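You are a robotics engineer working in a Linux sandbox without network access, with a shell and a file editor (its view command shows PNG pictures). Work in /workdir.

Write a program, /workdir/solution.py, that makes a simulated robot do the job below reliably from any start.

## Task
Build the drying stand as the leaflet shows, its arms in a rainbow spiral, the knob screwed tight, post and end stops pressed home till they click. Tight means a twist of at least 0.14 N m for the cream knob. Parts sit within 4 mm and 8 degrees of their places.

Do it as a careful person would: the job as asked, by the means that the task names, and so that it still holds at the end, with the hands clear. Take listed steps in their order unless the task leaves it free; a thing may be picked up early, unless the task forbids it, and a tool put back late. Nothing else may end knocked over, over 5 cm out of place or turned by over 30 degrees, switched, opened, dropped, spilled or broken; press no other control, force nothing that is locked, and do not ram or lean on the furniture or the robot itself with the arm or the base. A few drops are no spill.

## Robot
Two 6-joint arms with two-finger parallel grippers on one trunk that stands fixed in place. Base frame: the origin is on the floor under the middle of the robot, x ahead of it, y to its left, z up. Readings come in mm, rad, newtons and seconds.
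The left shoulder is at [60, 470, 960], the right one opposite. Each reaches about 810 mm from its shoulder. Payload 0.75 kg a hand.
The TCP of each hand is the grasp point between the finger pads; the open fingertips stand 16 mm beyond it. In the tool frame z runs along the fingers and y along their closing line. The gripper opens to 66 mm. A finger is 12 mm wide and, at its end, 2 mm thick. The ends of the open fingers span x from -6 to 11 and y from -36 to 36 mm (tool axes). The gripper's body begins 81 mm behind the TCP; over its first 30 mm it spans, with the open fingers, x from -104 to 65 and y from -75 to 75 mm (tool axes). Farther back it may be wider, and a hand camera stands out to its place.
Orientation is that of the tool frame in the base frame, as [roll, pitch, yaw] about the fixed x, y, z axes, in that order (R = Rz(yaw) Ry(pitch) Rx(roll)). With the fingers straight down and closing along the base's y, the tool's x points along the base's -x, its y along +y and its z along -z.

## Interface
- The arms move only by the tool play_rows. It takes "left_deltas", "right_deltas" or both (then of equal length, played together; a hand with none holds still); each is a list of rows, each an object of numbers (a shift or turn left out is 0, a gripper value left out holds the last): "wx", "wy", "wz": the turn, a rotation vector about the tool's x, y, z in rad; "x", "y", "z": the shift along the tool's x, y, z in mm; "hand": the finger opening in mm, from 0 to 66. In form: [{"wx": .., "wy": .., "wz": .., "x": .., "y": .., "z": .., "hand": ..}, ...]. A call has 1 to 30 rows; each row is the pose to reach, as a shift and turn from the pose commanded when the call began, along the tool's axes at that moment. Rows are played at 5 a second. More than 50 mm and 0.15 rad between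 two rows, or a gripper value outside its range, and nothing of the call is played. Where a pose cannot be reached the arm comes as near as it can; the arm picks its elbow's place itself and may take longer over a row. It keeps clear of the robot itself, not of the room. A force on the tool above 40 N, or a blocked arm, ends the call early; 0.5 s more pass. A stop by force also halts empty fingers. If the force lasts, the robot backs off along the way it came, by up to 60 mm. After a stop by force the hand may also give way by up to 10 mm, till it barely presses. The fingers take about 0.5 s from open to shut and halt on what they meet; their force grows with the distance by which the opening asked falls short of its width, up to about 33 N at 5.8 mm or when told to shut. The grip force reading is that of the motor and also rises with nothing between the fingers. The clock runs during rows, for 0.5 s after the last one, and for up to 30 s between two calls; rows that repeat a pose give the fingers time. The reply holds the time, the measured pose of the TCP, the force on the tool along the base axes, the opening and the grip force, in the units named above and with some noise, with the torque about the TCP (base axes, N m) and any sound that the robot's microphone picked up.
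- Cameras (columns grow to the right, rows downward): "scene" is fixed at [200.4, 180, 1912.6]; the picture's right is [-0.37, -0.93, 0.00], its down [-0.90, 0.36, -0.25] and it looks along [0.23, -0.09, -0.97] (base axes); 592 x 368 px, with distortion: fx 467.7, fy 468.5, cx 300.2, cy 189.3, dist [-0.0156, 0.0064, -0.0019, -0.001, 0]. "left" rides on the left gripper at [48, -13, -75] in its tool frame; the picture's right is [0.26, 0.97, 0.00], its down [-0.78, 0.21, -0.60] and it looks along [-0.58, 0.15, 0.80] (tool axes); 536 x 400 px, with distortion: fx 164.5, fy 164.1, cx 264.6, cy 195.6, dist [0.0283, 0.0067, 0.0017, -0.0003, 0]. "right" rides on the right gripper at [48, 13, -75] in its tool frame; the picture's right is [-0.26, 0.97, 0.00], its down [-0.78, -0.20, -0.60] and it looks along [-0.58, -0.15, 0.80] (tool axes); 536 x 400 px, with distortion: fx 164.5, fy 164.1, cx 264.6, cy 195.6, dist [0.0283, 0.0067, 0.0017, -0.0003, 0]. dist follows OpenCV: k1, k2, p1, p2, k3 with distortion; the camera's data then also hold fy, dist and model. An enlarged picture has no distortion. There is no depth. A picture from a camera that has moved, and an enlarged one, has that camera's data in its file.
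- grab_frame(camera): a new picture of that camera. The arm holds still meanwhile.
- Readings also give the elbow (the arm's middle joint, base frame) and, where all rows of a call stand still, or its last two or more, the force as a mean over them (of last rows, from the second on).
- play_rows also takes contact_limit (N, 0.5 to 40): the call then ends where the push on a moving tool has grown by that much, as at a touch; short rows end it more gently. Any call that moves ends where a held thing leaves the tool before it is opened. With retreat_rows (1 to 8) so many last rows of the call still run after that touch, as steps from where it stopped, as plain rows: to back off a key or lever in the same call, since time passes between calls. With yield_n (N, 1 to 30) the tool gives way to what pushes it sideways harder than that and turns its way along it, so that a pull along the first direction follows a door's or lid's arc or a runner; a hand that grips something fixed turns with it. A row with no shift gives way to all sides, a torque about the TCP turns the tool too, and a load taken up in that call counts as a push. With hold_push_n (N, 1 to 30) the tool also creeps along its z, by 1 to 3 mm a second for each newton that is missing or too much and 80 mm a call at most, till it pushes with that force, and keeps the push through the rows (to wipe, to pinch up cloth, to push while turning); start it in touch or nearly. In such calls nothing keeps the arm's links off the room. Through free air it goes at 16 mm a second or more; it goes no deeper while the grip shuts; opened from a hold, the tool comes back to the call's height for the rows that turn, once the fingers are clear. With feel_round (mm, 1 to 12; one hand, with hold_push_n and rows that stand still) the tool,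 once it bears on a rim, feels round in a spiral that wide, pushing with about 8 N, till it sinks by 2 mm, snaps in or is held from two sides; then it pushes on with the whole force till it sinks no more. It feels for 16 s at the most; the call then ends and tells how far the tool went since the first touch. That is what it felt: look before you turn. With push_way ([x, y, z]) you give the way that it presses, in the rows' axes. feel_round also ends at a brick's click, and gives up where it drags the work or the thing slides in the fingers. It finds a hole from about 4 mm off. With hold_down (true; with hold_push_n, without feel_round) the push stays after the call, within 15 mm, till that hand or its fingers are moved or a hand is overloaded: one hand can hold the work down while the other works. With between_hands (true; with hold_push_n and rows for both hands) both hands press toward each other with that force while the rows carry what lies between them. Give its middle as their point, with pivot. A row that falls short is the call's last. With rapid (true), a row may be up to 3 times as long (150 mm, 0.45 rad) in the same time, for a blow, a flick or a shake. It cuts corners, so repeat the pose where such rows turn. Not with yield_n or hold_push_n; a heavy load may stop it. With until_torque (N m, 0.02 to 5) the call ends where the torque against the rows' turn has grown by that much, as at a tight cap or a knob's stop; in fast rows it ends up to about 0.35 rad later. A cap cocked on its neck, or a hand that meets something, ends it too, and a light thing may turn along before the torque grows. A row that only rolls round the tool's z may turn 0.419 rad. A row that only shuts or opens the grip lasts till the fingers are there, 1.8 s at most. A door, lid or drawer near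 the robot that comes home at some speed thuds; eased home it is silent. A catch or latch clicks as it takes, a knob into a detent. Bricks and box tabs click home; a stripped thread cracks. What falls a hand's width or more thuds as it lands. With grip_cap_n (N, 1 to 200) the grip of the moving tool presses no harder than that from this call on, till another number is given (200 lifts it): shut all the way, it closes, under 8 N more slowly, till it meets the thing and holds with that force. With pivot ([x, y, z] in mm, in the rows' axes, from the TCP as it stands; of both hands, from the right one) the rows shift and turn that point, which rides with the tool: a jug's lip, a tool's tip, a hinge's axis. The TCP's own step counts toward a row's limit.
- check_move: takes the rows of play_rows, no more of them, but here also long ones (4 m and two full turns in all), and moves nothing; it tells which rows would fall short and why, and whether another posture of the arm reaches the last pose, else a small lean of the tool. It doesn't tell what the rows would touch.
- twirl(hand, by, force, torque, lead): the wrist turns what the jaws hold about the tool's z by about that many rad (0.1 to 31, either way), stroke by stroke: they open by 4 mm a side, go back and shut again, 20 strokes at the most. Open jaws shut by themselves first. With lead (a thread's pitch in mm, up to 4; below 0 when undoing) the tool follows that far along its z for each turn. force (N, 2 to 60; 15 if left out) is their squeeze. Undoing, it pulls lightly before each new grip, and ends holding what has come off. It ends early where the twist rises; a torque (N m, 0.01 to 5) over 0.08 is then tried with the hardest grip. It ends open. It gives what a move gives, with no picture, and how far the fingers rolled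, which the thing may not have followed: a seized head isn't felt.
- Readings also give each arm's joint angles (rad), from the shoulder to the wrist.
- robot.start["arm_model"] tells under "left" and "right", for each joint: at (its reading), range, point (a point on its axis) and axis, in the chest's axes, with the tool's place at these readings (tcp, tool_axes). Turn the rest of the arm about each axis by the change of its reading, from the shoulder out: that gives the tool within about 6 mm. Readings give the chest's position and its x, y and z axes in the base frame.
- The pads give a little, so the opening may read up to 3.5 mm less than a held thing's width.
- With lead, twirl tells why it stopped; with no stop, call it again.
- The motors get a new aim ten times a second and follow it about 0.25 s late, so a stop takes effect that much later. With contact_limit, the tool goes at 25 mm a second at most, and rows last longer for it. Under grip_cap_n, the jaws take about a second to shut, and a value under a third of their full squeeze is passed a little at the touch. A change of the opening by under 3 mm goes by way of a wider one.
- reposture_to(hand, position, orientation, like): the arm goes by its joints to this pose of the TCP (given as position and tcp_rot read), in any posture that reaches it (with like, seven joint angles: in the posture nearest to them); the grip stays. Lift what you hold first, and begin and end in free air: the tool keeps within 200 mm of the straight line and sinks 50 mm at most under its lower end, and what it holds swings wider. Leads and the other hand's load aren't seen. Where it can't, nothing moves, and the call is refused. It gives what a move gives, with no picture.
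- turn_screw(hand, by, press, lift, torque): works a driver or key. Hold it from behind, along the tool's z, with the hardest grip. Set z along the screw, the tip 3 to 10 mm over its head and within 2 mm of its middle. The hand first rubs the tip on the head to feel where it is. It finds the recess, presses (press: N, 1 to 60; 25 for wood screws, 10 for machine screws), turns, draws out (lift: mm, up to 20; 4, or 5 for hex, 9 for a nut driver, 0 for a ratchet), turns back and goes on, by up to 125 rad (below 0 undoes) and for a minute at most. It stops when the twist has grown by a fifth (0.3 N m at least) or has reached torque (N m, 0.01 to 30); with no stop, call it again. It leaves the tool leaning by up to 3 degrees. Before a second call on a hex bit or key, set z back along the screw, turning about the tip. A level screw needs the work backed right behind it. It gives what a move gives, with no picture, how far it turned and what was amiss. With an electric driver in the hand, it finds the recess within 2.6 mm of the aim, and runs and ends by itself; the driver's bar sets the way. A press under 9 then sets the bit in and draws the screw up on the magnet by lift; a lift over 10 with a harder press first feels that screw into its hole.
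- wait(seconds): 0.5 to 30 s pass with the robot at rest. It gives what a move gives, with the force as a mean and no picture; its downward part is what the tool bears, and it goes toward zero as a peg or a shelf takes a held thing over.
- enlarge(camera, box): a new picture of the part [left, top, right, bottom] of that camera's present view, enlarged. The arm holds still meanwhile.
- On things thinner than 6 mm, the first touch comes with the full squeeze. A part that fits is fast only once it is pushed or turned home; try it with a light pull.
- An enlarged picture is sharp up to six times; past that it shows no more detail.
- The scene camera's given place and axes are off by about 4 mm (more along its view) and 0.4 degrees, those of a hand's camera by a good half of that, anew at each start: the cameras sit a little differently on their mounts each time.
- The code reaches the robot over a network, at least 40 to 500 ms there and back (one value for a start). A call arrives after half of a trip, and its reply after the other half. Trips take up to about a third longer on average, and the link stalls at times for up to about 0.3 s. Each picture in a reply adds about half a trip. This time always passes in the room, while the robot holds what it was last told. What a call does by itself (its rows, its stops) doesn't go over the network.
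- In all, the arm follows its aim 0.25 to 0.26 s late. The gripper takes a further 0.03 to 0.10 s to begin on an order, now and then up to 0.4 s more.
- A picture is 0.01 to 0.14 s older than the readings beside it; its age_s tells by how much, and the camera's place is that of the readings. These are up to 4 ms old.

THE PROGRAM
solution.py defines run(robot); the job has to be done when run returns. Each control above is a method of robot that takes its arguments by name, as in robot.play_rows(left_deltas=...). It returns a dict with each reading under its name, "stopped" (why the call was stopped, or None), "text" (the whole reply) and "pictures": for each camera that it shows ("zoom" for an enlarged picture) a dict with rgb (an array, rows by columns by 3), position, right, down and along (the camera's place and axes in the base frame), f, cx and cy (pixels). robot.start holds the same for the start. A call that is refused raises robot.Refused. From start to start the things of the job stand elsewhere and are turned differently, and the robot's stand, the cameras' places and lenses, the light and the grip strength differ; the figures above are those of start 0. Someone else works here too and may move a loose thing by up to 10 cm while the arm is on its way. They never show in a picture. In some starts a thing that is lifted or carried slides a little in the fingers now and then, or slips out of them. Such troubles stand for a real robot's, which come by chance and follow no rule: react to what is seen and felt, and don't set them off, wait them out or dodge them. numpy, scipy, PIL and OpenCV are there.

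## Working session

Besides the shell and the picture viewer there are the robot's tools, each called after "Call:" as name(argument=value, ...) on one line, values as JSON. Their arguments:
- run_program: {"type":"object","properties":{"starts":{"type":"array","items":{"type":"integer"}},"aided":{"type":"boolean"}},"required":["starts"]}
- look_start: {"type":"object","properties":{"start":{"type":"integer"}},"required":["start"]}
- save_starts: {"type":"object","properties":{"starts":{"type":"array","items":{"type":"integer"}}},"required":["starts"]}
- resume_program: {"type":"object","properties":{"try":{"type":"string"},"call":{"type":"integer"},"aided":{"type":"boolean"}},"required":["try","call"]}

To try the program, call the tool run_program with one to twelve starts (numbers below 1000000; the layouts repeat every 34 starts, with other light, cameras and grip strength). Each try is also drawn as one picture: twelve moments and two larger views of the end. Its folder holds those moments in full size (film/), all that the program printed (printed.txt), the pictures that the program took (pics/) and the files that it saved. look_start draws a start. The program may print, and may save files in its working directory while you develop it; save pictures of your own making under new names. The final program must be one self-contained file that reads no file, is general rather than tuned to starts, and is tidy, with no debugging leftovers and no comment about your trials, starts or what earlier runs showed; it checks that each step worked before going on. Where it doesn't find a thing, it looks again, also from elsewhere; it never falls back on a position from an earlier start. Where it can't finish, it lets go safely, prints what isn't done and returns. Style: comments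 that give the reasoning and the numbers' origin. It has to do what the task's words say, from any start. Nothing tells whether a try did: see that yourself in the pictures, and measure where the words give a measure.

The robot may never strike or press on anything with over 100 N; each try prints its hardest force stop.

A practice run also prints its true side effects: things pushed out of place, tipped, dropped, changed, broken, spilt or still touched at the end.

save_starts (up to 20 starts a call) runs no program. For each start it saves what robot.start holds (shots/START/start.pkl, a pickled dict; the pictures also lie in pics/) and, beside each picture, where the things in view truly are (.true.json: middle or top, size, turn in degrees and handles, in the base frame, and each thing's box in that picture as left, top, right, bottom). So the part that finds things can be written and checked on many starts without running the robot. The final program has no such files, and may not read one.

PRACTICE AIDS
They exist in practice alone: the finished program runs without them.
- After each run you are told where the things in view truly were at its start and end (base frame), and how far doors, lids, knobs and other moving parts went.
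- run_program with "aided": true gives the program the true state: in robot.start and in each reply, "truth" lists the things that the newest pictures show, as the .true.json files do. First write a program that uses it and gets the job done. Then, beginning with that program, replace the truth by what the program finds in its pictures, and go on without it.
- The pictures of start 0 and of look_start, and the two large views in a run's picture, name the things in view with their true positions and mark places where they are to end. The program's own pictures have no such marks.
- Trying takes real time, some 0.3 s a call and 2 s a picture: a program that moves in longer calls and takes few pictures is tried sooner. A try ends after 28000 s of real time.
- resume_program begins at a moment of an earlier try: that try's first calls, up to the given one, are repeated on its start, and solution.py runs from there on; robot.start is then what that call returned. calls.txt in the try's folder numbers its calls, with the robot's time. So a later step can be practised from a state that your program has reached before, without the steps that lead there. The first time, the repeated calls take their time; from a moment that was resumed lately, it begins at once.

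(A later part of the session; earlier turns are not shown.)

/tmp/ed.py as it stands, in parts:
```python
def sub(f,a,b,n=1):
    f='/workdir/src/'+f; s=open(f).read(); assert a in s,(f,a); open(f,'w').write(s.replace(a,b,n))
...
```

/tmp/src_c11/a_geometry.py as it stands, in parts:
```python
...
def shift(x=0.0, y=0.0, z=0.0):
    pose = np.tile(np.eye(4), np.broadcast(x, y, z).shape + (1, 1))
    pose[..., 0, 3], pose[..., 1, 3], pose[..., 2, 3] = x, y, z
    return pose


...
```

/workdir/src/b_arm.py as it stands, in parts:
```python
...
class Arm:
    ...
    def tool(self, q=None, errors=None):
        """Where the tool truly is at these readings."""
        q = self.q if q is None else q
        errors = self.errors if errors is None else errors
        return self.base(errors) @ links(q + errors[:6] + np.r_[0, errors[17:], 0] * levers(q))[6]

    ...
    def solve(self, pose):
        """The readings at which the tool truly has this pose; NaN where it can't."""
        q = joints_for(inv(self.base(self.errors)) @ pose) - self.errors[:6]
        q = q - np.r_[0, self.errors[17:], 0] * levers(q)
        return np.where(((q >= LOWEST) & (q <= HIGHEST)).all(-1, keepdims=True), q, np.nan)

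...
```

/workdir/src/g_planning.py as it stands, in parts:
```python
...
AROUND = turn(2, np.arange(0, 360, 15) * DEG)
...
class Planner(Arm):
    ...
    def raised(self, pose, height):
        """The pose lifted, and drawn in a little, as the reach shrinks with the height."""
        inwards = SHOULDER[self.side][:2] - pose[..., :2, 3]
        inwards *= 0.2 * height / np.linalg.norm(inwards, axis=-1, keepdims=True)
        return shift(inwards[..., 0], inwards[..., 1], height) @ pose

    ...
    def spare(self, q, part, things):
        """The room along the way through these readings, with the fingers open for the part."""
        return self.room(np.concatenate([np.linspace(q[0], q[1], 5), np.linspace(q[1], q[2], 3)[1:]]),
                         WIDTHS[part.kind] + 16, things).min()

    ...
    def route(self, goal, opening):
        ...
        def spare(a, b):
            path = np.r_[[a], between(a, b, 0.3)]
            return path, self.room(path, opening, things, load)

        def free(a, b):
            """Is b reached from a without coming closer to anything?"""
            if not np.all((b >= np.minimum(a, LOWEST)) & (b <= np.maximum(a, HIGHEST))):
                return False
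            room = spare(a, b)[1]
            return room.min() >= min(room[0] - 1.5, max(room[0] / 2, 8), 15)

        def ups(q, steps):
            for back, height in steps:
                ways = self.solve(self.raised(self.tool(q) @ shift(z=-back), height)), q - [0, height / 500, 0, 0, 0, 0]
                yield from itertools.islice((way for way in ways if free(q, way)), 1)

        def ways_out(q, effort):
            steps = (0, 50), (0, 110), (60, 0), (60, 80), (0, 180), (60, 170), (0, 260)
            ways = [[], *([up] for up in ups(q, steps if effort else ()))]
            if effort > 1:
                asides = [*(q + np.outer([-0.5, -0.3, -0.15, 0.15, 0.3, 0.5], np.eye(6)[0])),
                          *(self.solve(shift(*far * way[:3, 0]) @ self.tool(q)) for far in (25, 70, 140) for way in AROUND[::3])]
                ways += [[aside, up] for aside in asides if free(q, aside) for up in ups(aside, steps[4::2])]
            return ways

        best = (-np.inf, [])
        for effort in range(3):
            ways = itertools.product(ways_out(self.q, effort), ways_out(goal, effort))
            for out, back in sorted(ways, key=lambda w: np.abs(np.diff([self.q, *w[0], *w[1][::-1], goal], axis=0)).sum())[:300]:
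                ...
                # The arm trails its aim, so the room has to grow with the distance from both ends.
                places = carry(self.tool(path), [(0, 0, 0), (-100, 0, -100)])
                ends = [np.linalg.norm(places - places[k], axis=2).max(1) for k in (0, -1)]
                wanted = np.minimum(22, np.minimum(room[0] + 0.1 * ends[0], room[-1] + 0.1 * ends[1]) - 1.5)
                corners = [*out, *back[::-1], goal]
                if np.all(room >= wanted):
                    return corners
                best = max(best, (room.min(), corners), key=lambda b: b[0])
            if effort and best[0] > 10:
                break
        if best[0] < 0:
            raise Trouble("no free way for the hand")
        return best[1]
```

```bash
cd /workdir; cat src/i_job.py
```

```text
from h_hand import *

# ----------------------------------------------------------------- the job
# Poses of the right hand from which its half of the table is seen from many sides:
# x, y, z in mm, and bearing, tilt and roll in degrees.
LOOKOUTS = [(380, -560, 940, 0, 15, 0), (520, -520, 900, 70, 15, -40), (560, -300, 910, 20, 20, -120),
            (420, -300, 880, -40, 20, -30), (400, -200, 1030, 30, 10, 0), (300, -240, 950, 70, 15, 70),
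            (460, -130, 900, -10, 25, 70), (520, -80, 880, 50, 35, 0), (320, -40, 900, 100, 15, 20)]
# Places in the mat's frame round which a part is looked for that the sweep has missed.
SEARCH_PLACES = [(150, 130, 0), (130, 380, 0), (150, -130, 0), (100, -380, 0), (-80, -150, 0), (-80, 250, 0), (0, -620, 0)]
SITE_DISTANCE = 410  # from the right shoulder: there the hand can come down on all six pegs
OVERHANG = 200  # from the post: the stand's arms, and room for the hand beside them
SOCKET_DEPTH = 24.5
HOVER = 25  # mm over its entry from which a part is aimed
# The leaflet's order, and each part's pose over the foot's underside.
ARM_PLACES = [shift(z=103 + HUB_HEIGHT * k) @ turn(2, 60 * DEG * k) for k in range(6)]
PLACES = {"foot": FLAT, "post": shift(z=BOSS_HEIGHT - SOCKET_DEPTH), "dish": shift(z=BOSS_HEIGHT), "sleeve": shift(z=43),
          **dict(zip(HUES, ARM_PLACES)), "collar": shift(z=211), "knob": shift(z=220),
          **{stop: arm @ shift(ARM_LENGTH, 0, PAD_HEIGHT) for stop, arm in zip(STOPS, ARM_PLACES)}}
# Where the next part first meets one that others are put on.
SPIKES = {"foot": shift(z=BOSS_HEIGHT), "post": shift(z=POST_LENGTH), "arm": shift(ARM_LENGTH, 0, PEG_TOP)}
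ALIKE = {"foot": SIXTHS, "post": SIXTHS, "arm": [FLAT]}  # turns that make no difference; others are round


class Job:
    def __init__(self, robot):
        self.robot, self.world = robot, World()
        self.parts, self.site, self.kept_free = self.world.parts, None, []
        self.right, self.left = self.hands = [Hand(robot, side, self.world) for side in ("right", "left")]
        self.sounds = self.left.sounds = self.right.sounds
        self.mishaps = Trouble, robot.Refused, ValueError  # the last from a fit or plan with nothing to go on

    def survey(self):
        """Both hands sweep the table, the left in reverse order so that they don't meet."""
        shots = []
        for stations in zip(LOOKOUTS, LOOKOUTS[::-1]):
            goals = [hand.rest(hand.solve(hand.own(shift(*s[:3]) @ pointing(*np.multiply(s[3:], DEG)))))
                     for hand, s in zip(self.hands, stations)]
            if not shots:
                for hand, goal in zip(self.hands, goals):
                    hand.reposture(goal)
            count = max(len(between(hand.aim, goal, 0.8)) for hand, goal in zip(self.hands, goals))
            reply = self.robot.play_rows(**{
                hand.side + "_deltas": hand.rows([*np.linspace(hand.aim, goal, count + 1)[1:], goal, goal], 0)
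                for hand, goal in zip(self.hands, goals)})
            for hand, goal in zip(self.hands, goals):
                hand.played(reply, goal)
                # The half of the picture that the fingers leave free is also taken enlarged.
                pictures = [hand.snap(box) for box in (None, [28, 0, 284, 191], [252, 0, 508, 191])]
                shots.append((hand, pictures, inv(hand.as_read) @ camera_pose(pictures[0])))
        for hand in self.hands:
            # The tool's angles are read in steps of 0.1 degrees; a mean gives the camera's mount more finely.
            mounts = np.array([mount for owner, _, mount in shots if owner is hand])
            note("mount", untwist(inv(hand.mount) @ mounts).mean(0) * [1, 1, 1, 1e3, 1e3, 1e3], untwist(inv(hand.mount) @ mounts).std(0) * [1, 1, 1, 1e3, 1e3, 1e3])  # dev
            hand.mount = hand.mount @ twist(untwist(inv(hand.mount) @ mounts).mean(0))
        views = [View(picture, hand) for hand, pictures, _ in shots for picture in pictures]
        note.save("survey", views)  # dev
        self.world.take_stock(self.hands, views)

    def lane(self):
        """The corners of a way for the foot to the bare table right of the mat, and the parts in that way."""
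        foot, mat = self.parts["foot"], self.world.mat

        def on_mat(xs, ys):
            return carry(mat, np.reshape([(x, y, 0) for x in xs for y in ys], (-1, 3)))

        sites = on_mat(range(-100, 200, 20), range(-620, -540, 25)) if self.site is None else self.site[None, :3, 3]
        reach = np.linalg.norm(sites[:, :2] - SHOULDER["right"][:2], axis=1)
        sites, reach = sites[abs(reach - SITE_DISTANCE) < 55], reach[abs(reach - SITE_DISTANCE) < 55]
        here = carry(inv(mat), foot.pose[:3, 3])[0]
        firsts = np.r_[foot.pose[None, :3, 3], on_mat(range(-100, 101, 10), np.arange(-160, here[1], 40))]
        seconds = on_mat(range(-100, 101, 10), [-400]) if here[1] > -380 else foot.pose[None, :3, 3]
        things = [p for p in self.parts.values() if p is not foot and p.state == "loose"]

        def leg(a, b):
            """For each pair of ends: the length, and each thing's distance from the foot's rim."""
            a, b = a[:, None, None], b[None, :, None]
            points = (a + np.linspace(0, 1, 25)[:, None] * (b - a)) * [1, 1, 0] + [0, 0, MAT_TOP + 3]
            gaps = [p.shape.distance(carry(inv(p.pose), points)).min(-1) - 70 for p in things]
            return np.linalg.norm(b - a, axis=-1)[..., 0], np.stack(gaps, -1)

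        (one, gap1), (two, gap2), (three, gap3) = leg(foot.pose[None, :3, 3], firsts), leg(firsts, seconds), leg(seconds, sites)
        gaps = np.minimum(np.minimum(gap1[0, :, None], gap2)[:, :, None], gap3)
        crowding = sum(np.maximum(1 - p.shape.distance(carry(inv(p.pose), sites)) / OVERHANG, 0) for p in things)
        fixed = np.array([p.kind in ("cradle", "post") for p in things])
        trouble = np.where(gaps < np.where(fixed, 8, 12), np.where(fixed, 50, 1), np.maximum(25 - gaps, 0) / 40)
        costs = (trouble.sum(-1) + ((one[0, :, None] + two)[:, :, None] + three) / 500
                 + ((reach - SITE_DISTANCE) / 60) ** 2 / 2 + 2 * crowding)
        i, j, k = np.unravel_index(costs.argmin(), costs.shape)
        self.site = shift(*sites[k, :2], TABLE_TOP)
        return (np.array([foot.pose[:3, 3], firsts[i], seconds[j], sites[k]]),
                [p for p, gap, stays in zip(things, gaps[i, j, k], fixed) if gap < 12 and not stays])

    def base_of(self, part):
        """The part that this one is put on."""
        if part.kind == "stop":
            return self.parts[list(HUES)[STOPS.index(part.name)]]
        return self.parts["foot" if part.kind == "post" else "post"]

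    def seats(self, part):
        """The poses that the part may have in the stand, and the height from which it is aimed."""
        base = self.base_of(part)
        foot = base.pose @ inv(PLACES[base.name]) if base.state == "fitted" else self.site
        entry = (foot @ PLACES[base.name] @ SPIKES[base.kind])[2, 3]
        seat = foot @ PLACES[part.name]
        return seat @ np.array(ALIKE.get(part.kind, AROUND)), entry - seat[2, 3] + HOVER

    def free_spots(self, part):
        """Poses on the mat or right of it in which the part would lie as usual, with room for the fingers."""
        x, y = np.meshgrid(np.arange(-170, 300, 20), np.arange(-690, 200, 20))
        turns = AROUND[::2] if part.kind in ("arm", "post") else [FLAT]
        places = carry(self.world.mat, np.c_[x.ravel(), y.ravel(), 0 * x.ravel()])
        places = places[np.linalg.norm(places[:, :2] - SHOULDER["right"][:2], axis=1) < 720]
        spots = shift(*places[:, :2].T, self.world.floor(*places[:, :2].T))
        spots = (spots[:, None] @ turns @ RESTS[part.kind][0][0]).reshape(-1, 4, 4)
        points = carry(spots, part.shape.edges[::len(part.shape.edges) // 40, :3])
        things = [*self.world.others(part), (Scenery(), self.world.mat), *self.kept_free]
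        gap = np.min([shape.distance(carry(inv(pose), points)).min(1) for shape, pose in things], axis=0)
        inside, (x, y, _) = self.world.inside_mat(points[..., 0], points[..., 1]), carry(inv(self.world.mat), points).T
        on_table = (inside.max(1) < -8) & (y.max(0) < -430) & (y.min(0) > -715) & (x.min(0) > -165)
        keep = (gap > 14) & ((inside.min(1) > 3) | on_table)
        from_site = np.linalg.norm(points[keep, :, :2] - self.site[:2, 3], axis=2).mean(1)
        return spots[keep], np.maximum(1 - (gap[keep] - 14) / 25, 0) / 2 + np.maximum(1 - from_site / (1.4 * OVERHANG), 0) * 4

    def relay(self, part, goals, rise):
        """A hand and a spot to which it can bring the part, such that the right hand can go on from there."""
        spots, costs = self.free_spots(part)
        costs = costs + self.right.ease(part, spots, goals, rise)
        best = None
        for hand in self.hands:
            reach = np.linalg.norm(spots[:, :2, 3] - SHOULDER[hand.side][:2], axis=1)
            first = np.argsort(costs + (np.maximum(reach - 520, 0) / 80) ** 2)[:40]
            turns = [FLAT] if part.kind in ("arm", "post") else AROUND[::2]
            tried, weights = (spots[first, None] @ turns).reshape(-1, 4, 4), np.repeat(costs[first], len(turns))
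            for _ in range(5):
                plan = hand.plan(part, tried, LIFT, cost=weights, seating=False)
                if not plan or best and plan[0] > best[1][0]:
                    break
                if self.right.plan(part, goals, rise, start=plan[2]):
                    best = hand, plan, tried, weights
                    break
                weights[np.linalg.norm(tried[:, :3, 3] - plan[2][:3, 3], axis=1) < 10] = np.inf
        return best

    def turn_round(self, part):
        """The like for a toppled part that can't be stood up from where it lies: it is first laid
        at an easy reach with its top towards the right shoulder, but 55 degrees off, for the wrist's sake."""
        spots, costs = self.free_spots(part)
        x, y = (SHOULDER["right"][:2] - spots[:, :2, 3]).T
        spots = spots @ turn(2, np.arctan2(y, x) + 55 * DEG) @ shift(-part.shape.middle[2]) @ RESTS[part.kind][-1][0]
        costs = costs + ((np.hypot(x, y) - 540) / 60) ** 2
        first = np.argsort(costs)[:12]
        tried, weights = (spots[first, None] @ AROUND).reshape(-1, 4, 4), np.repeat(costs[first], len(AROUND))
        for hand in self.hands:
            plan = hand.plan(part, tried, LIFT, cost=weights, seating=False)
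            if plan:
                return hand, plan, tried, weights
        return None

    def fetch(self, part):
        """Get the part into the right hand, held so that it can be brought to its seat."""
        goals, rise = self.seats(part)
        if self.right.load is part and self.right.plan(part, goals, rise):
            return
        for _ in range(4):
            self.ready(part)
            plan = self.right.plan(part, goals, rise)
            relay = None if plan and plan[0] < 4 else self.relay(part, goals, rise)
            note("fetch", part.name, plan and plan[0], relay and (relay[0].side, round(relay[1][0], 1)))  # dev
            if plan and (not relay or plan[0] < relay[1][0] + 2):
                self.call(self.right)
                return self.right.take(part, plan[1])
            if not relay and part.kind in ("sleeve", "knob", "stop") and lean(part.pose) > 45 * DEG:
                relay = self.turn_round(part)
            if not relay:
                break
            self.shift_part(part, *relay)
        raise Trouble(f"the {part.name} is out of reach")

    def shift_part(self, part, hand, plan, spots, costs):
        self.call(hand)
        hand.take(part, plan[1])
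        hand.put(spots, costs)

    def set_aside(self, part):
        relay = self.relay(part, *self.seats(part))
        if not relay:
            raise Trouble(f"no place is free for the {part.name}")
        self.shift_part(part, *relay)

    def clear_site(self):
        """Move the parts away that the growing stand would bar the hand from."""
        stand = []
        for part in map(self.parts.get, list(PLACES)[1:]):
            goals, rise = self.seats(part)
            if part.state == "loose" and np.linalg.norm(part.middle[:2] - self.site[:2, 3]) < OVERHANG + 60:
                plan = self.right.plan(part, goals, rise, more=stand)
                if not plan or plan[0] > 3:
                    self.set_aside(part)
            stand += [(part.shape, goals[0])] * (part.kind == "arm" or part.kind == "post")

    def call(self, hand):
        """Let this hand have the table to itself."""
        for other in self.hands:
            if other is not hand and np.abs(other.q - other.solve(other.own(PARKED))).max() > 0.1:
                other.park()

    def slide_foot(self, corners):
        """One leg of the foot's way, as long as one grip allows; by the right hand if it can."""
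        foot = self.parts["foot"]
        way = next((c - corners[0] for c in corners[1:] if np.hypot(*(c - corners[0])[:2]) > 25), corners[-1] - corners[0])
        length = np.hypot(*way[:2]) + 1e-6
        for limit, hand, share in itertools.product((2.5, 6), self.hands, (1, 0.7, 0.45, 0.25)):
            place = corners[0] + way * min(1, 300 / length) * share
            place[2] = self.world.floor(*place[:2])
            turns = np.arange(-60, 61, 15) * DEG
            goals = shift(*place) @ turn(2, heading(foot.pose) + turns)
            plan = hand.plan(foot, goals, 0, cost=(turns / (70 * DEG)) ** 2)
            if plan and plan[0] < limit:
                note("slide", hand.side, plan[0], corners[0], place)  # dev
                self.call(hand)
                hand.grab(foot, plan[1])
                hand.drag(plan[2])
                hand.let_go("loose")
                foot.pose = shift(*foot.pose[:2, 3], self.world.floor(*foot.pose[:2, 3])) @ turn(2, heading(foot.pose))
                hand.look_at(foot, [], 4)
                return hand.read_socket(foot)
        raise Trouble("the foot is out of reach")

    def place_foot(self):
        """The foot is too heavy to carry and stands too far off to build on it, so it is slid."""
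        foot = self.parts["foot"]
        for _ in range(20):
            self.ready(*(p for p in self.parts.values() if p.pose is not None or p is foot))
            corners, in_lane = self.lane()
            note("lane", corners[:, :2], [p.name for p in in_lane])  # dev
            lane = Shape().block(95, 50, corners[-1, :2])
            for a, b in itertools.pairwise(corners[:, :2]):
                lane.block(80, 50, a, b)
            self.kept_free = [(lane, shift(z=TABLE_TOP))]
            off = inv(self.site) @ foot.pose
            if in_lane:
                self.set_aside(in_lane[0])
            elif np.hypot(*off[:2, 3]) > 25:
                self.slide_foot(corners)
            else:
                self.site, foot.state = foot.pose, "fitted"
                self.kept_free = [(Shape().block(OVERHANG, 50), foot.pose)]
                return self.clear_site()
        raise Trouble("the foot doesn't get to its place")

    def ready(self, *parts):
        """Empty both hands, and find these parts if they are lost."""
        for hand in self.hands:
            if hand.load:
                hand.put(*self.spots_for(hand, hand.load))
        for part in parts:
            if part.state == "lost":
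                self.look_for(part)
            if part.kind != "foot":  # seen sunk in the table, a part would seem to leave the fingers no room
                x, y, z = carry(part.pose, part.shape.edges[:, :3]).T
                part.pose = shift(z=max(np.max(self.world.floor(x, y) - z), 0)) @ part.pose

    def spots_for(self, hand, part):
        spots, costs = self.free_spots(part)
        first = np.argsort(costs + np.linalg.norm(spots[:, :2, 3] - hand.tool()[:2, 3], axis=1) / 200)[:150]
        turns = [FLAT] if part.kind in ("arm", "post") else AROUND[::2]
        return (spots[first, None] @ turns).reshape(-1, 4, 4), np.repeat(costs[first], len(turns))

    def look_for(self, part):
        """Look for a part round where it was last seen, and then all over the table."""
        places = [(place, 270) for place in carry(self.world.mat, SEARCH_PLACES)]
        if part.pose is not None:
            last = np.r_[part.middle[:2], MAT_TOP]
            places = [(last, 200), (last, 320), *sorted(places, key=lambda p: np.linalg.norm(p[0] - last))]
        cradle, views = self.parts["cradle"], []
        for place, distance in places:
            hand = self.left if place[1] > 30 else self.right
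            self.call(hand)
            views = views[-12:] + hand.look_round(place, distance)
            note.save("search", views)  # dev
            region = place[:2] - 1.2 * distance, place[:2] + 1.2 * distance
            if part.kind == "post":  # it may have gone along with its cradle
                state, cradle.state = cradle.state, "lost"
                self.world.search(views, ["cradle"], region)
                cradle.state = state if cradle.state == "lost" else "loose"
            self.world.search(views, [part.kind], region)
            if part.state != "lost":
                return
        raise Trouble(f"the {part.name} is nowhere to be seen")

    def persist(self, step, *arguments):
        """Try a step till it works; each try begins from what is then known."""
        for _ in range(6):
            try:
                return step(*arguments)
            except self.mishaps as why:
                note("TROUBLE", why if isinstance(why, Trouble) else __import__("traceback").format_exc())  # dev
                last = why
                for hand in self.hands:
                    hand.back_off()
        raise Trouble(last)
```

```bash
cd /workdir; sed -n 1,260p src/j_stand.py
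```

```text
from i_job import *

# ------------------------------------------------------- building the stand
SPIKE_SHAPES = {"foot": SHAPES["socket"], "post": SHAPES["stud"], "arm": SHAPES["peg"]}
# How far off a part may be and still be led in by the chamfers (mm).
CAPTURE = {"post": 1.5, "dish": 4, "sleeve": 4, "arm": 4, "collar": 1.5, "knob": 1.5, "stop": 1.3}
HOME = 7  # mm over its seat within which a part counts as down: heights are read up to 4 mm off
TAPER = 25  # mm from the post's top to where its hexagon is full
WRIST_END = 2.7  # rad either way, of the 3.05 that the last joint has
# A twist of 0.14 N m is asked for, and one of about 0.35 wrenches the post out of its catch.
TIGHT, MOST_TWIST = 0.15, 0.26
LIGHT_GRIP, FIRM_GRIP = 6, 28  # N; the light one slips round the knob below that most
# Tool poses in a stop's frame with one finger on the stop and one under its arm's pad. Pointing
# down by 25 degrees, the fingers press along the line between the two rims that they touch.
PITCHES = np.arange(10, 40, 5) * DEG
PINCHES = np.array([turn(2, bearing) @ shift(z=1) @ pointing(0, np.pi / 2 - pitch, roll) @ shift(z=-7)
                    for bearing in np.arange(0, 360, 15) * DEG for roll in (-np.pi / 2, np.pi / 2) for pitch in PITCHES])
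PINCH_OPENING = 62


class Builder(Job):
    def __init__(self, robot):
        super().__init__(robot)
        self.post_out = True  # whether the post is out of its catch
        self.stand_astray = False  # whether it may have been shifted since it was last seen
        self.fast = set()  # the stops that have clicked home, and the knob once it is tight
        self.doubted = set()  # stops that were lifted off again because their peg was not seen
        self.running = []  # torques felt while the knob runs freely: the wrist's own friction

    def aim(self, part):
        """Bring the held part over its seat, looking at both. Returns the seat.

        The readings are off by 2 mm up here, differently in each posture. So the spike is measured
        anew, in two pictures from the posture in which the part will be put on."""
        hand, base = self.right, self.base_of(part)
        goals, rise = self.seats(part)
        plan = hand.plan(part, goals, rise)
        if not plan:
            raise Trouble(f"the {part.name} can't be brought to its seat as it is held")
        seat, entry, spike = plan[2], rise - HOVER, base.pose @ SPIKES[base.kind]
        others, views, motion = self.world.others(base, around=spike[:3, 3]), [], FLAT
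        if base.kind == "arm":  # it has some play round the post
            starts = base.pose @ turn(2, np.array([0, -3, 3, -6, 6, -9, 9]) * DEG) @ inv(base.pose)
        else:
            starts = spiral(7, 1)
        for q in self.lookouts(seat @ shift(z=entry) @ inv(hand.grip), spike):
            hand.travel(q)
            hand.check_hold()
            views.append(hand.picture(ball((motion @ spike)[:3, 3], 14 if views else 26)))
            views[-1].screens.append((part.shape, hand.grip))
            if len(views) == 1:
                motion, share, last = best_of(views, [(base.shape, base.pose)], starts, spike, [4, 4, 1, 0.003, 0.003, 0.03],
                                              [3, 3, 0.5, 0, 0, 0.01], others)
            else:
                motion, share, last = best_of(views, [(SPIKE_SHAPES[base.kind], base.pose)], [motion], spike,
                                              [3, 3, 3, 1e-4, 1e-4, 0.02 if part.kind == "post" else 1e-4],
                                              [1, 1, 1, 0, 0, 0], others)
            off = (motion @ spike - spike)[:3, 3]
            note("  base", share, last, off, untwist(motion)[3:] / DEG)  # dev
            note.picture(views[-1], [(base.shape, motion @ base.pose)], "base")  # dev
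            if last < SEEN - (0.05 if len(views) == 1 else 0.15):  # a peg alone hardly stands out from its pad
                self.stand_astray = True
                raise Trouble(f"the seat of the {part.name} is not where it was")
        return shift(*off) @ seat

    def lookouts(self, tool, spike):
        """Readings for two pictures of the spike, a little above this tool pose; the nearer comes last."""
        hand, chosen = self.right, []
        offsets = np.array([(aside * np.cos(a), aside * np.sin(a), up) for up in range(12, 70, 7) for aside in (0, 12, 25, 40, 55, 80)
                            for a in np.arange(0, 360, 30 if aside else 360) * DEG])
        costs = 1.5 * np.hypot(*offsets[:, :2].T) + offsets[:, 2]
        rim = carry(spike @ AROUND[::3], [7, 0, 0])[:, 0]
        for _ in range(2):
            for offset in offsets[np.argsort(costs)]:
                pose = shift(*offset) @ tool
                q = hand.solve(pose)
                if (np.isfinite(q).all() and hand.sees(pose, rim)
                        and hand.room(q, hand.opening, self.world.others(), hand.outline())[0] > 3):
                    break
            else:
                raise Trouble("the seat can't be seen")
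            note("  lookout", offset)  # dev
            chosen.insert(0, q)
            # The other picture is to be taken some 40 mm across the line of sight from this one.
            sight = (pose @ hand.lens() - spike)[:3, 3]
            across = np.linalg.norm(np.cross(offsets - offset, sight), axis=1) / np.linalg.norm(sight)
            costs = costs + 6 * np.maximum(40 - across, 0)
        return chosen

    def miss(self, seat):
        """How far the held part's origin is from the seat's."""
        return (self.right.tool() @ self.right.grip - seat)[:3, 3]

    def enter(self, part, seat, entry):
        """Thread the part in: down in small steps as long as it is in line, else back into line."""
        hand, mouth = self.right, self.right.grip[:3, 3]
        slack = CAPTURE[part.kind] / 2
        if np.hypot(*self.miss(seat)[:2]) > 4:
            hand.glide(seat @ shift(z=entry + 14) @ inv(hand.grip))
        hand.glide(seat @ shift(z=entry + 3.5) @ inv(hand.grip), 5)
        for _ in range(30):
            miss = self.miss(seat @ shift(z=entry))
            note("   enter", miss, hand.overreach(mouth), hand.force)  # dev
            resting = hand.overreach(mouth)[2] < (-2 if part.kind == "knob" else -4)
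            # The knob's thread begins 2.5 mm into its hole.
            if miss[2] < (-4.5 if part.kind == "stop" else -3.5) or part.kind == "knob" and resting and miss[2] < -1.2:
                return
            if hand.overreach(mouth)[2] < -4:
                break
            down = 2.5 if np.hypot(*miss[:2]) < slack or miss[2] < -1.5 else np.clip(miss[2] - 2, 0, 2)
            hand.nudge(-np.r_[np.clip(miss[:2], -3, 3), down], mouth)
        raise Trouble(f"the {part.name} doesn't go in")

    def guide(self, seat, height):
        """Move the threaded part, level, to this height over its seat, half giving way to what guides it."""
        hand = self.right
        try:
            hand.glide(shift(*self.miss(seat)[:2] / 2, height) @ seat @ inv(hand.grip), 5, free=False, contact_limit=18)
        except Trouble:
            if not hand.load:
                raise

    def lower(self, part, seat, entry):
        """Slide the part down to its seat. Held back, an arm swings in the fingers and locks on the
        post, so it is watched and set level again. What sticks where the hexagons meet is also turned."""
        hand, way, swings, turned = self.right, 12, [0, 5 * DEG, -5 * DEG, 10 * DEG, -10 * DEG], seat
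        while True:
            goal = max(self.miss(seat)[2] - way, -3)
            self.guide(turned, goal)
            if part.kind == "arm" or self.miss(seat)[2] > goal + 6:
                hand.check_hold()
            note("   lower", self.miss(seat), hand.overreach(hand.grip[:3, 3]), hand.force)  # dev
            height = self.miss(seat)[2]
            if height < (HOME if goal < 0 else HOME / 2):
                return
            way = 14 if height > entry - TAPER else 35
            if height > goal + 0.2 * way + 4:
                if not swings:
                    raise Trouble(f"the {part.name} sticks on its way down")
                swing, way = swings.pop(0), 14
                turned = seat @ turn(2, swing) if height > entry - TAPER - 4 else turned
                self.guide(turned, height + 3)

    def press_post(self):
        for force in (8, 12, 16, 20, 25):
            if self.heed_post():
                self.right.push(force)
                note("   press", self.right.tool()[:3, 3], self.right.force)  # dev
        if self.heed_post():
            raise Trouble("the post doesn't click")

    def check_peg(self, stop, seat):
        """The arm gives way so easily that only a picture tells whether its peg is in the stop."""
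        hand, arm = self.right, self.base_of(stop)
        held = hand.tool() @ hand.grip
        view = hand.picture(ball(seat[:3, 3], 18))
        view.screens.append((stop.shape, hand.grip))
        pad = shift(*held[:3, 3]) @ turn(2, heading(arm.pose)) @ shift(-ARM_LENGTH, 0, -PAD_HEIGHT)
        motion, share, _ = best_of([view], [(SHAPES["peg"], pad)], shift(z=np.array([-4, -7, -9.5, -1.5])), shift(*held[:3, 3]),
                                   [0.5, 0.5, 2, 1e-3, 1e-3, 1e-3], [0.3, 0.3, 1, 0, 0, 0])
        gap = held[2, 3] - carry(motion, held[:3, 3])[0, 2]
        note("  gap", share, gap)  # dev
        note.picture(view, [(SHAPES["peg"], motion @ pad)], "gap")  # dev
        if share > SEEN and gap > PEG_TOP - PAD_HEIGHT - 2:
            raise Trouble(f"the {stop.name} sits on top of its peg")
        if share < SEEN - 0.1 and stop not in self.doubted:  # once only, as the light may be at fault
            self.doubted.add(stop)
            raise Trouble(f"the peg is not to be seen under the {stop.name}")

    def draw_out(self, part, seat, entry):
        """Lift the held part clear for another try. Stuck on the hexagon it would pull the post
        out, so there it is let go, to slide on by itself or be taken anew."""
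        hand, depth = self.right, entry - self.miss(seat)[2]
        if hand.load and (depth < TAPER + 4 or part.kind == "post"):
            with contextlib.suppress(Trouble):
                return hand.glide(shift(z=max(depth + 12, 0)) @ hand.tool(), 6, free=False)
        if hand.load:
            hand.play([hand.rest(hand.q)])
            hand.let_go("loose")

    def look_on_stand(self, part):
        """A part that got lost at the stand may be on it: in its seat, or stuck above it."""
        hand, (goals, rise) = self.right, self.seats(part)
        seat = nearest(goals, part.pose)
        if np.hypot(*(part.pose - seat)[:2, 3]) > 30:
            return
        self.ready()
        self.call(hand)
        heights = np.arange(0, rise - HOVER, 4)
        heights = heights[np.argsort(np.minimum(heights, np.abs(heights - (part.pose - seat)[2, 3]) + 1))]
        starts = shift(z=heights)
        if part.kind == "stop":
            starts = np.concatenate([shift(z=z) @ spiral(5, 2) for z in (2, 6)])
        middle = carry(seat, part.shape.middle)[0]
        views = hand.look_round(middle + UP * heights.mean(), 130 + heights.max() / 2 + part.shape.radius, 2)
        motion, share, _ = best_of(views, [(part.shape, seat)], starts, seat, [3, 3, 3, 0.01, 0.01, 0.05],
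                                   [2, 2, 2, 0.005, 0.005, 0.02], self.world.others(part, around=middle))
        note("on stand", part.name, share, untwist(inv(seat) @ motion @ seat))  # dev
        for view in views: note.picture(view, [(part.shape, motion @ seat)], "on stand")  # dev
        if share > SEEN + 0.05:
            part.pose, part.state = motion @ seat, "loose"

    def take_again(self, part):
        """Take hold of a part that is on the stand but not home. Returns its seat, if it is there."""
        goals, rise = self.seats(part)
        off = (part.pose - goals[0])[:3, 3]
        if part.state != "loose" or np.hypot(*off[:2]) > 15 or lean(part.pose) > 30 * DEG or off[2] < -5:
            return None
        seat = shift(*off[:2]) @ nearest(goals, part.pose)
        if part.kind != "post" and (off[2] < HOME or part.kind in ("knob", "stop")):
            part.state = "fitted"
            return seat
        plan = self.right.plan(part, [seat], 0)
        if not plan:
            raise Trouble(f"the {part.name} is stuck out of reach")
        self.right.grab(part, plan[1])
        return seat

    def mount(self, part):
        """Get a part to its place in the stand, from wherever it is."""
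        hand = self.right
        if self.stand_astray:
            self.find_stand()
        if part.state == "lost" and part.pose is not None:
            self.look_on_stand(part)
        seat = None if part.state == "lost" else self.take_again(part)
        if part.state == "fitted":
            return
        threaded, entry = seat is not None, self.seats(part)[1] - HOVER
        if not threaded:
            self.fetch(part)
            note.checkpoint(self, part.name + " held")  # dev
            seat = self.aim(part)
        self.heed_post()
        try:
            if not threaded:
                self.enter(part, seat, entry)
            if part.kind == "stop":
                self.check_peg(part, seat)
            elif part.kind != "knob":
                self.lower(part, seat, entry)
            if part.kind == "post":
                self.press_post()
        except Trouble:
            self.draw_out(part, seat, entry)
            raise
        if part.kind == "knob":  # a first short stroke, so that the thread holds it
            part.pose, part.state, hand.load = hand.tool() @ hand.grip, "fitted", None
            hand.fingers(0, LIGHT_GRIP)
            hand.push(6)
            hand.roll(min(2.0, WRIST_END - hand.q[5]))
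            return self.running.append(hand.moment[2])
        hand.play([hand.rest(hand.q)])
        hand.let_go("fitted")
        if part.kind == "stop":
            self.heed_stop(part)
        part.pose = seat @ shift(z=2 * (part.kind == "stop"))
        hand.look_at(part, [])
        note("  seated", untwist(inv(seat) @ part.pose) / [1, 1, 1, DEG, DEG, DEG])  # dev
        if part.kind != "stop":
```

```bash
cd /workdir; sed -n 260,484p src/j_stand.py; cat /tmp/cases.py /tmp/t.py /tmp/t2.py; cat build.py; cat src/head.txt
```

```text
        if part.kind != "stop":
            if (part.pose - seat)[2, 3] > HOME:
                part.state = "loose"
                raise Trouble(f"the {part.name} sits too high")
            part.pose = self.seats(part)[0][0]

    def heed_post(self):
        """Whether the post is out of its catch, by the last sound since this was last asked."""
        if "pop" in self.sounds:  # the stack has slackened, even if the catch has taken again
            self.fast.discard(self.parts["knob"])
        if self.sounds:
            self.post_out = self.sounds[-1] == "pop"
            self.sounds.clear()
        return self.post_out

    def heed_stop(self, stop):
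        """Whether the stop is home: while it is handled, the first click is its own."""
        if stop not in self.fast and "snap" in self.sounds:
            self.sounds.remove("snap")
            self.fast.add(stop)
        return stop in self.fast

    def regrip(self, wrist, force):
        """Roll the open fingers to this angle of the wrist and take hold of the knob, right on its axis."""
        hand, knob = self.right, self.parts["knob"]
        hand.roll(wrist - hand.q[5])
        view = hand.picture(ball(knob.middle, 30))
        motion, share, _ = best_of([view], [(knob.shape, knob.pose)], spiral(5, 3), shift(*knob.middle),
                                   [2, 2, 2, 0.003, 0.003, 0.01], [1.5, 1.5, 1, 0.001, 0.001, 0])
        note.picture(view, [(knob.shape, motion @ knob.pose)], "knob")  # dev
        if share < SEEN:
            knob.state, self.stand_astray = "lost", True
            raise Trouble("the knob is not on the post")
        knob.pose = shift(*(motion @ knob.pose - knob.pose)[:3, 3]) @ knob.pose
        note("  knob", share, (knob.pose - self.site @ PLACES["knob"])[:3, 3])  # dev
        tips = np.array([0.0, 0.0, 16.0])  # 11 mm over its underside, so that they stay off the collar
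        upright = shift(*carry(knob.pose, 11 * UP)[0]) @ turn(2, heading(hand.tool())) @ turn(0, np.pi) @ shift(*-tips)
        if lean(inv(upright) @ hand.tool()) > 0.7 * DEG:  # leaning fingers would cock it
            hand.glide(upright, 6, free=False)
        hand.settle(upright, tips, 0.7)
        hand.fingers(0, force)

    def seat_post(self, undo):
        """Undo the knob by this angle and press the post back into its catch. A tight knob may keep it
        from going down that far, and is then undone further, bit by bit. Returns whether it was undone."""
        hand = self.right
        self.regrip(2.5, FIRM_GRIP)
        if undo:
            hand.roll(-undo)
        for step in range(14):
            hand.push(16 + step / 2)
            note("   reseat", hand.force, self.sounds)  # dev
            if not self.heed_post():
                break
            hand.roll(-0.3)
        self.post_out = False  # five times the force that the catch needs: with no click, it was in
        return undo or step

    def tighten(self, most):
        """Twist the stalled knob. Returns the third highest twist, since one reading is good to 0.03 N m only.

        The wrist is a spring, and the pads creep over the knob's ribs. So the spring is wound up
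        again and again, each time just so far that the twist can't pass the most that is allowed."""
        hand, twists = self.right, [0.0] * 3
        hand.fingers(0, FIRM_GRIP)
        hand.push(18)
        for step in range(30):
            hand.roll(max(1000 * (most - max(twists[-1], 0)) / STIFFNESS[5], 0.002), dwell=0)
            twists.append(hand.moment[2] - np.median(self.running))
            note("   tighten", hand.q[5], np.array(twists[-2:]) * 100, hand.force)  # dev
            if sorted(twists)[-3] >= TIGHT and step > 3 or self.heed_post() or step > 10 and max(twists) < 0.07:
                break
        hand.play([hand.rest(hand.q)] * 2)
        return sorted(twists)[-3]

    def screw(self):
        """Run the knob down with a light grip, stroke by stroke, and tighten it where it stalls. The
        fingers may slip only briefly: rubbing round a fast knob, they walk the stand over the table."""
        hand, knob, height, most = self.right, self.parts["knob"], np.inf, MOST_TWIST
        stalled, tight, pressed = knob.state == "fitted", False, False
        self.mount(knob)
        if np.linalg.norm(carry(hand.tool(), TIP) - knob.middle) > 15:
            plan = hand.plan(knob, [knob.pose], 0)
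            if not plan:
                raise Trouble("the knob is out of reach")
            self.stand_astray = True
            hand.close_in(knob, plan[1], WIDTHS["knob"] + 19)
        self.stand_astray = True
        for _ in range(40):
            hand.play([np.r_[hand.rest(hand.q)[:5], hand.aim[5]]] * 3, WIDTHS["knob"] + 19, grip_cap_n=200)
            if self.heed_post():
                # Where it came out only as the hand let up, the knob has run on too far.
                stalled = not self.seat_post(0.6 * pressed) and stalled
                tight, pressed, height = False, True, np.inf
                continue
            if tight:
                self.fast.add(knob)
                return hand.glide(hand.tool() @ shift(z=-40), 8)
            self.regrip(-WRIST_END, LIGHT_GRIP)
            if stalled or knob.pose[2, 3] > height - 0.4:  # a stroke brings 1.07 mm
                twist = self.tighten(most)
                pressed = not self.heed_post()
                tight, stalled, height = twist >= TIGHT, twist > 0.05, np.inf
                most += 0.03 * (stalled and pressed and not tight)
            else:
                hand.push(7)
                stalled, height = hand.roll(WRIST_END - hand.q[5], 0.25, until_torque=0.06), knob.pose[2, 3]
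                note("  stroke", stalled, hand.q[5], hand.moment[2], hand.force, hand.opening, self.sounds)  # dev
                self.running += [] if stalled else [hand.moment[2]]
                pressed = False
        raise Trouble("the knob doesn't get tight")

    def find_stand(self):
        """See where the stand is now, and how it is turned."""
        hand, foot = self.right, self.parts["foot"]
        self.call(hand)
        fitted = [p for p in self.parts.values() if p.state == "fitted"]
        top = np.r_[self.site[:2, 3], max(p.pose[2, 3] for p in fitted) - 40 * (len(fitted) > 4)]
        views = hand.look_round(top, 230, 2)
        foot.state = "lost"
        self.world.search(views, ["foot"], [top[:2] - 200, top[:2] + 200], 0.45)
        foot.state = "fitted"
        keyed = [(p.shape, p.pose) for p in fitted if p.kind in ("arm", "post")] or [(foot.shape, self.site)]
        turns = turn(2, np.array(sorted(range(-28, 29, 4), key=abs)) * DEG)
        motion, share, _ = best_of(views, keyed, shift(*foot.pose[:2, 3]) @ turns @ shift(*-self.site[:2, 3]), self.site,
                                   [3, 3, 0.01, 1e-4, 1e-4, 0.05], [2, 2, 0, 0, 0, 0.02])
        foot.pose = self.site
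        note("stand", share, (motion @ self.site - self.site)[:3, 3], heading(motion) / DEG)  # dev
        for view in views: note.picture(view, [(s, motion @ p) for s, p in keyed], "stand")  # dev
        if share < SEEN - 0.05:
            raise Trouble("the stand is not to be seen")
        for part in fitted:
            part.pose = motion @ part.pose
        if len(fitted) == 1:
            hand.read_socket(foot)
        self.site, self.stand_astray = foot.pose, False
        self.kept_free = [(Shape().block(OVERHANG, 50), foot.pose)]

    def pinch(self, stop):
        """Press a stop home between finger and thumb. Pressed from above alone, its arm would
        lever the post out of its catch."""
        hand, things = self.right, self.world.others(stop, self.base_of(stop))
        upright = shift(*stop.pose[:3, 3])
        q = hand.solve(np.stack([upright @ PINCHES @ shift(z=-STAND_OFF), upright @ PINCHES], 1))
        costs = hand.strain(q).max(1) + np.resize(((PITCHES - 22 * DEG) / (15 * DEG)) ** 2, len(q))
        costs = costs + 0.2 * np.abs(q[:, 0] - hand.q).sum(1)
        arm = self.base_of(stop)
        bar = (Shape().block(4.1, 12.1, b=(ARM_LENGTH - 18, 0)), arm.pose)
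        for k in np.nonzero(np.isfinite(costs))[0]:
            costs[k] += max(20 - hand.room(np.linspace(*q[k], 4), PINCH_OPENING, [*things, bar]).min(), 0) ** 2 / 40
        k = np.nan_to_num(costs, nan=np.inf).argmin()
        note("pinch", stop.name, costs[k], k // 12 * 15, k % 12, q[k, 1] / DEG)  # dev
        if not costs[k] < 12:
            raise Trouble(f"the fingers can't get round the {stop.name}")
        stop.pose = upright
        hand.close_in(stop, PINCHES[k], PINCH_OPENING, 1.2)
        hand.centre(stop.pose @ PINCHES[k])
        self.heed_post()
        for force in (10, 20, 30):
            if not self.heed_stop(stop):
                hand.fingers(0, force)
                note("  pinched", hand.opening, hand.force, self.sounds)  # dev
        hand.fingers(PINCH_OPENING)
        hand.glide(hand.tool() @ shift(z=-STAND_OFF), 8)
        if not self.heed_stop(stop):
            raise Trouble(f"the {stop.name} doesn't click")

    def fit_stop(self, stop):
        if stop not in self.fast:
            self.mount(stop)
        if stop not in self.fast:  # it may have clicked as it was put on
            self.pinch(stop)

    def build(self):
        """Go through the leaflet's steps."""
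        self.persist(self.survey)
        for part in map(self.parts.get, PLACES):
            with contextlib.suppress(*self.mishaps):  # it is looked for again in its turn
                self.ready(part)
        note.checkpoint(self, "surveyed")  # dev
        self.persist(self.place_foot)
        for name in ("post", "dish", "sleeve", *HUES, "collar"):
            note("STEP", name)  # dev
            self.persist(self.mount, self.parts[name])
        note("STEP knob")  # dev
        self.persist(self.screw)
        for stop in map(self.parts.get, 2 * STOPS):  # one that fails has a second turn after the others
            note("STEP", stop.name)  # dev
            with contextlib.suppress(Trouble):
                self.persist(self.fit_stop, stop)
        if self.heed_post() or self.parts["knob"] not in self.fast:
            note("STEP knob again")  # dev
            self.persist(self.screw)

    def clear_off(self):
        """Set down whatever is held, and take both hands away."""
        for step in (self.ready, self.left.park, self.right.park):
            with contextlib.suppress(Trouble):
                self.persist(step)

    def undone(self):
        """What the leaflet asks for and is not known to be so."""
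        parts = list(map(self.parts.get, PLACES))
        fitted = [p for p in parts if p.state == "fitted"]
        return ([f"the {p.name} is not in its place" for p in parts if p not in fitted]
                + [f"the {p.name} is not fast" for p in fitted
                   if p.kind in ("knob", "stop") and p not in self.fast or p.kind == "post" and self.heed_post()])

    def work(self):
        try:
            self.build()
        except Trouble as why:
            print(f"Giving up: {why}.")
        self.clear_off()
        undone = self.undone()
        print(f"Not done: {'; '.join(undone)}." if undone else "The drying stand is built.")


def nearest(goals, pose):
    """Of poses that differ by a turn, the one most like this."""
    return min(goals, key=lambda goal: np.abs(goal - pose)[:3, :3].sum())


def run(robot):
    Builder(robot).work()
import pickle,glob,sys,re
from harness import *
def ck(s,before):
    f=sorted(glob.glob(f'/workdir/dev/ck/068_start{s}_*.pkl'),key=lambda f:int(f.split('_')[-1][:-4]))
    return pickle.load(open([x for x in f if int(x.split('_')[-1][:-4])<before][-1],'rb'))[0]
def viewq(s,n): return pickle.load(open(f'/workdir/runs/068_start{s}/ov/{n:04d}.pkl','rb'))[3]['q']
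def case(s):
    before,pic,nxt,back={16:(570,570,'collar',0),9:(1071,1066,"blue arm's stop",65),8:(1023,1017,"orange arm's stop",65)}[s]
    job=ck(s,before); h=job.right; p=h.load; p.pose=job.seats(p)[0][0]; p.state='fitted'; h.load=None
    h.q=viewq(s,pic); h.q=h.solve(h.tool()@shift(z=-back)) if back else h.q; h.opening=62 if back else 22
    n=job.parts[nxt]; plan=h.plan(n,*job.seats(n)); goal=h.solve(n.pose@plan[1]@shift(z=-STAND_OFF))
    return job,h,goal,max(h.opening,WIDTHS[n.kind]+20)
import sys; sys.path.insert(0,'/tmp')
from cases import *
import importlib.util
src=open('/tmp/src_c11/g_planning.py').read(); ns={}; exec(src,ns); old=ns['Planner'].route
np.set_printoptions(precision=1,suppress=True,linewidth=160)
rng=np.random.default_rng(0)
def show(h,goal,op,f):
    t=time.time()
    try:
        c=f(h,goal,op); th=h.world.others()
        r=[float(h.room(np.r_[[a],between(a,b,.3)],op,th).min().round(1)) for a,b in itertools.pairwise([h.q,*c])]
        return r,round(time.time()-t,1)
    except Trouble as e: return 'FAIL',round(time.time()-t,1)
for s in (16,9,8):
    job,h,goal,op=case(s); q0=h.q.copy()
    for k in range(3 if s!=8 else 14):
        if k:
            q=h.solve(shift(*rng.normal(0,5,3))@h.tool(q0))
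            if not np.isfinite(q).all(): continue
            h.q=q
        print(s,h.room(h.q,op,job.world.others()),'old',show(h,goal,op,old),'new',show(h,goal,op,Planner.route),flush=True)
import sys; sys.path.insert(0,'/tmp')
from cases import *
import importlib.util
src=open('/tmp/src_c11/g_planning.py').read(); ns={}; exec(src,ns); old=ns['Planner'].route
np.set_printoptions(precision=1,suppress=True,linewidth=160)
rng=np.random.default_rng(0)
def show(h,goal,op,f):
    t=time.time()
    try:
        c=f(h,goal,op); th=h.world.others()
        r=[float(h.room(np.r_[[a],between(a,b,.3)],op,th).min().round(1)) for a,b in itertools.pairwise([h.q,*c])]
        return r,round(time.time()-t,1)
    except Trouble as e: return 'FAIL',round(time.time()-t,1)

job,h,goal,op=case(8); th=job.world.others()
q=h.q=np.array([-24.,69.2,37.8,61.5,110.2,-25.1])*DEG
names=[p.name for p in job.parts.values() if p.state in('loose','fitted')]
print({n:round(float(h.room(q,op,[t])[0]),1) for n,t in zip(names,th) if h.room(q,op,[t])[0]<h.room(q,op,[])[0]},h.room(q,op,[]))
def prof(b): return h.room(np.r_[[q],between(q,b,.3)],op,th)
for j in range(5):
  for d in (-.15,.15):
    print(j,d,prof(q+d*np.eye(6)[j]))
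print(prof(q-[0,.5,0,0,0,0]))
"""Concatenate src/a..j into one file, without the dev lines."""
import glob,re,sys
out=[]
for f in sorted(glob.glob('/workdir/src/[a-j]_*.py')):
    s=''.join(l for l in open(f) if not l.rstrip().endswith('# dev') and not re.match(r'from [a-j]_\w+ import \*',l))
    out.append(s.strip('\n'))
s=open('/workdir/src/head.txt').read()+'\n\n\n'.join(out)+'\n'
s=re.sub(r'\n{4,}','\n\n\n',s)
open(sys.argv[1] if len(sys.argv)>1 else '/workdir/solution.py','w').write(s)
"""Builds the drying stand: foot, post, dish, sleeve, six arms in a rainbow spiral, collar, knob, six stops.

The hands' cameras find the parts by fitting their outlines to the edges in the pictures; the same
fit tells how far the arms' readings are off. The foot is slid to a place that the right hand can
work all round, and that hand builds the stand. The left hand passes over what lies out of its reach.
Each step is checked by eye, ear or touch, and tried anew from what is then seen if it has failed.
"""
```

```bash
cd /workdir; cat > /tmp/e.py <<'EOF'
from ed import *
sub('g_planning.py','''        def free(a, b):
            """Is b reached from a without coming closer to anything?"""
            if not np.all((b >= np.minimum(a, LOWEST)) & (b <= np.maximum(a, HIGHEST))):
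                return False
            room = spare(a, b)[1]
            return room.min() >= min(room[0] - 1.5, max(room[0] / 2, 8), 15)

        def ups(q, steps):
            for back, height in steps:
                ways = self.solve(self.raised(self.tool(q) @ shift(z=-back), height)), q - [0, height / 500, 0, 0, 0, 0]
                yield from itertools.islice((way for way in ways if free(q, way)), 1)

        def ways_out(q, effort):
            steps = (0, 50), (0, 110), (60, 0), (60, 80), (0, 180), (60, 170), (0, 260)
            ways = [[], *([up] for up in ups(q, steps if effort else ()))]
            if effort > 1:
                asides = [*(q + np.outer([-0.5, -0.3, -0.15, 0.15, 0.3, 0.5], np.eye(6)[0])),
                          *(self.solve(shift(*far * way[:3, 0]) @ self.tool(q)) for far in (25, 70, 140) for way in AROUND[::3])]
                ways += [[aside, up] for aside in asides if free(q, aside) for up in ups(aside, steps[4::2])]
            return ways

        best = (-np.inf, [])
        for effort in range(3):
''','''        def free(a, b, effort):
            """Is b reached from a without coming much closer to anything? At the last, 2 mm must do."""
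            if not np.all((b >= np.minimum(a, LOWEST)) & (b <= np.maximum(a, HIGHEST))):
                return False
            room = spare(a, b)[1]
            return room.min() >= min(room[0] - 1.5, max(room[0] / 2, 8), 15 if effort < 3 else 2)

        def ups(q, steps, effort):
            for back, height in steps:
                ways = self.solve(self.raised(self.tool(q) @ shift(z=-back), height)), q - [0, height / 500, 0, 0, 0, 0]
                yield from itertools.islice((way for way in ways if free(q, way, effort)), 1)

        def ways_out(q, effort):
            steps = (0, 50), (0, 110), (60, 0), (60, 80), (0, 180), (60, 170), (0, 260)
            ways = [[], *([up] for up in ups(q, steps if effort else (), effort))]
            if effort > 1:
                asides = [*(q + angle * np.eye(6)[joint] for joint in (0, 3, 4) for angle in (-0.5, -0.3, -0.15, 0.15, 0.3, 0.5)),
                          *(self.solve(shift(*far * way[:3, 0]) @ self.tool(q)) for far in (25, 70, 140) for way in AROUND[::3])]
                ways += [[aside, up] for aside in asides if free(q, aside, effort) for up in ups(aside, steps[4::2], effort)]
            return ways

        best = (-np.inf, [])
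        for effort in range(4):
''')
sub('g_planning.py','''            if effort and best[0] > 10:
                break
''','''            if best[0] > (np.inf, 10, 2, 0)[effort]:
                break
''')
EOF
PYTHONPATH=/tmp python3 /tmp/e.py; cd dev; export PYTHONPATH=$PYTHONPATH:/workdir/src:/workdir/dev; sed -i "s/'old',show(h,goal,op,old),//" /tmp/t.py; time python3 /tmp/t.py
```

```text
16 [37.9] new ([27.8, 28.6, 6.0], 2.0)
16 [40.] new ([27.8, 12.5, 6.0], 2.0)
16 [39.7] new ([26.9, 12.5, 6.0], 2.1)
9 [40.] new ([40.0, 40.0, 13.5], 2.3)
9 [35.4] new ([33.8, 40.0, 13.5], 2.3)
9 [40.] new ([40.0, 40.0, 13.5], 2.3)
8 [10.9] new ([10.9, 40.0], 0.3)
8 [1.1] new ([0.0, 35.2], 0.5)
8 [7.3] new ([7.3, 23.3], 0.4)
8 [7.] new ([6.3, 23.9], 0.4)
8 [6.] new ([6.0, 39.1], 0.4)
8 [5.9] new ([5.9, 38.6], 0.5)
8 [10.2] new ([10.2, 25.2], 0.4)
8 [7.5] new ([7.5, 40.0], 0.4)
8 [3.4] new ([3.4, 22.8], 0.3)
real	0m18.320s
user	0m18.107s
sys	0m0.075s
```

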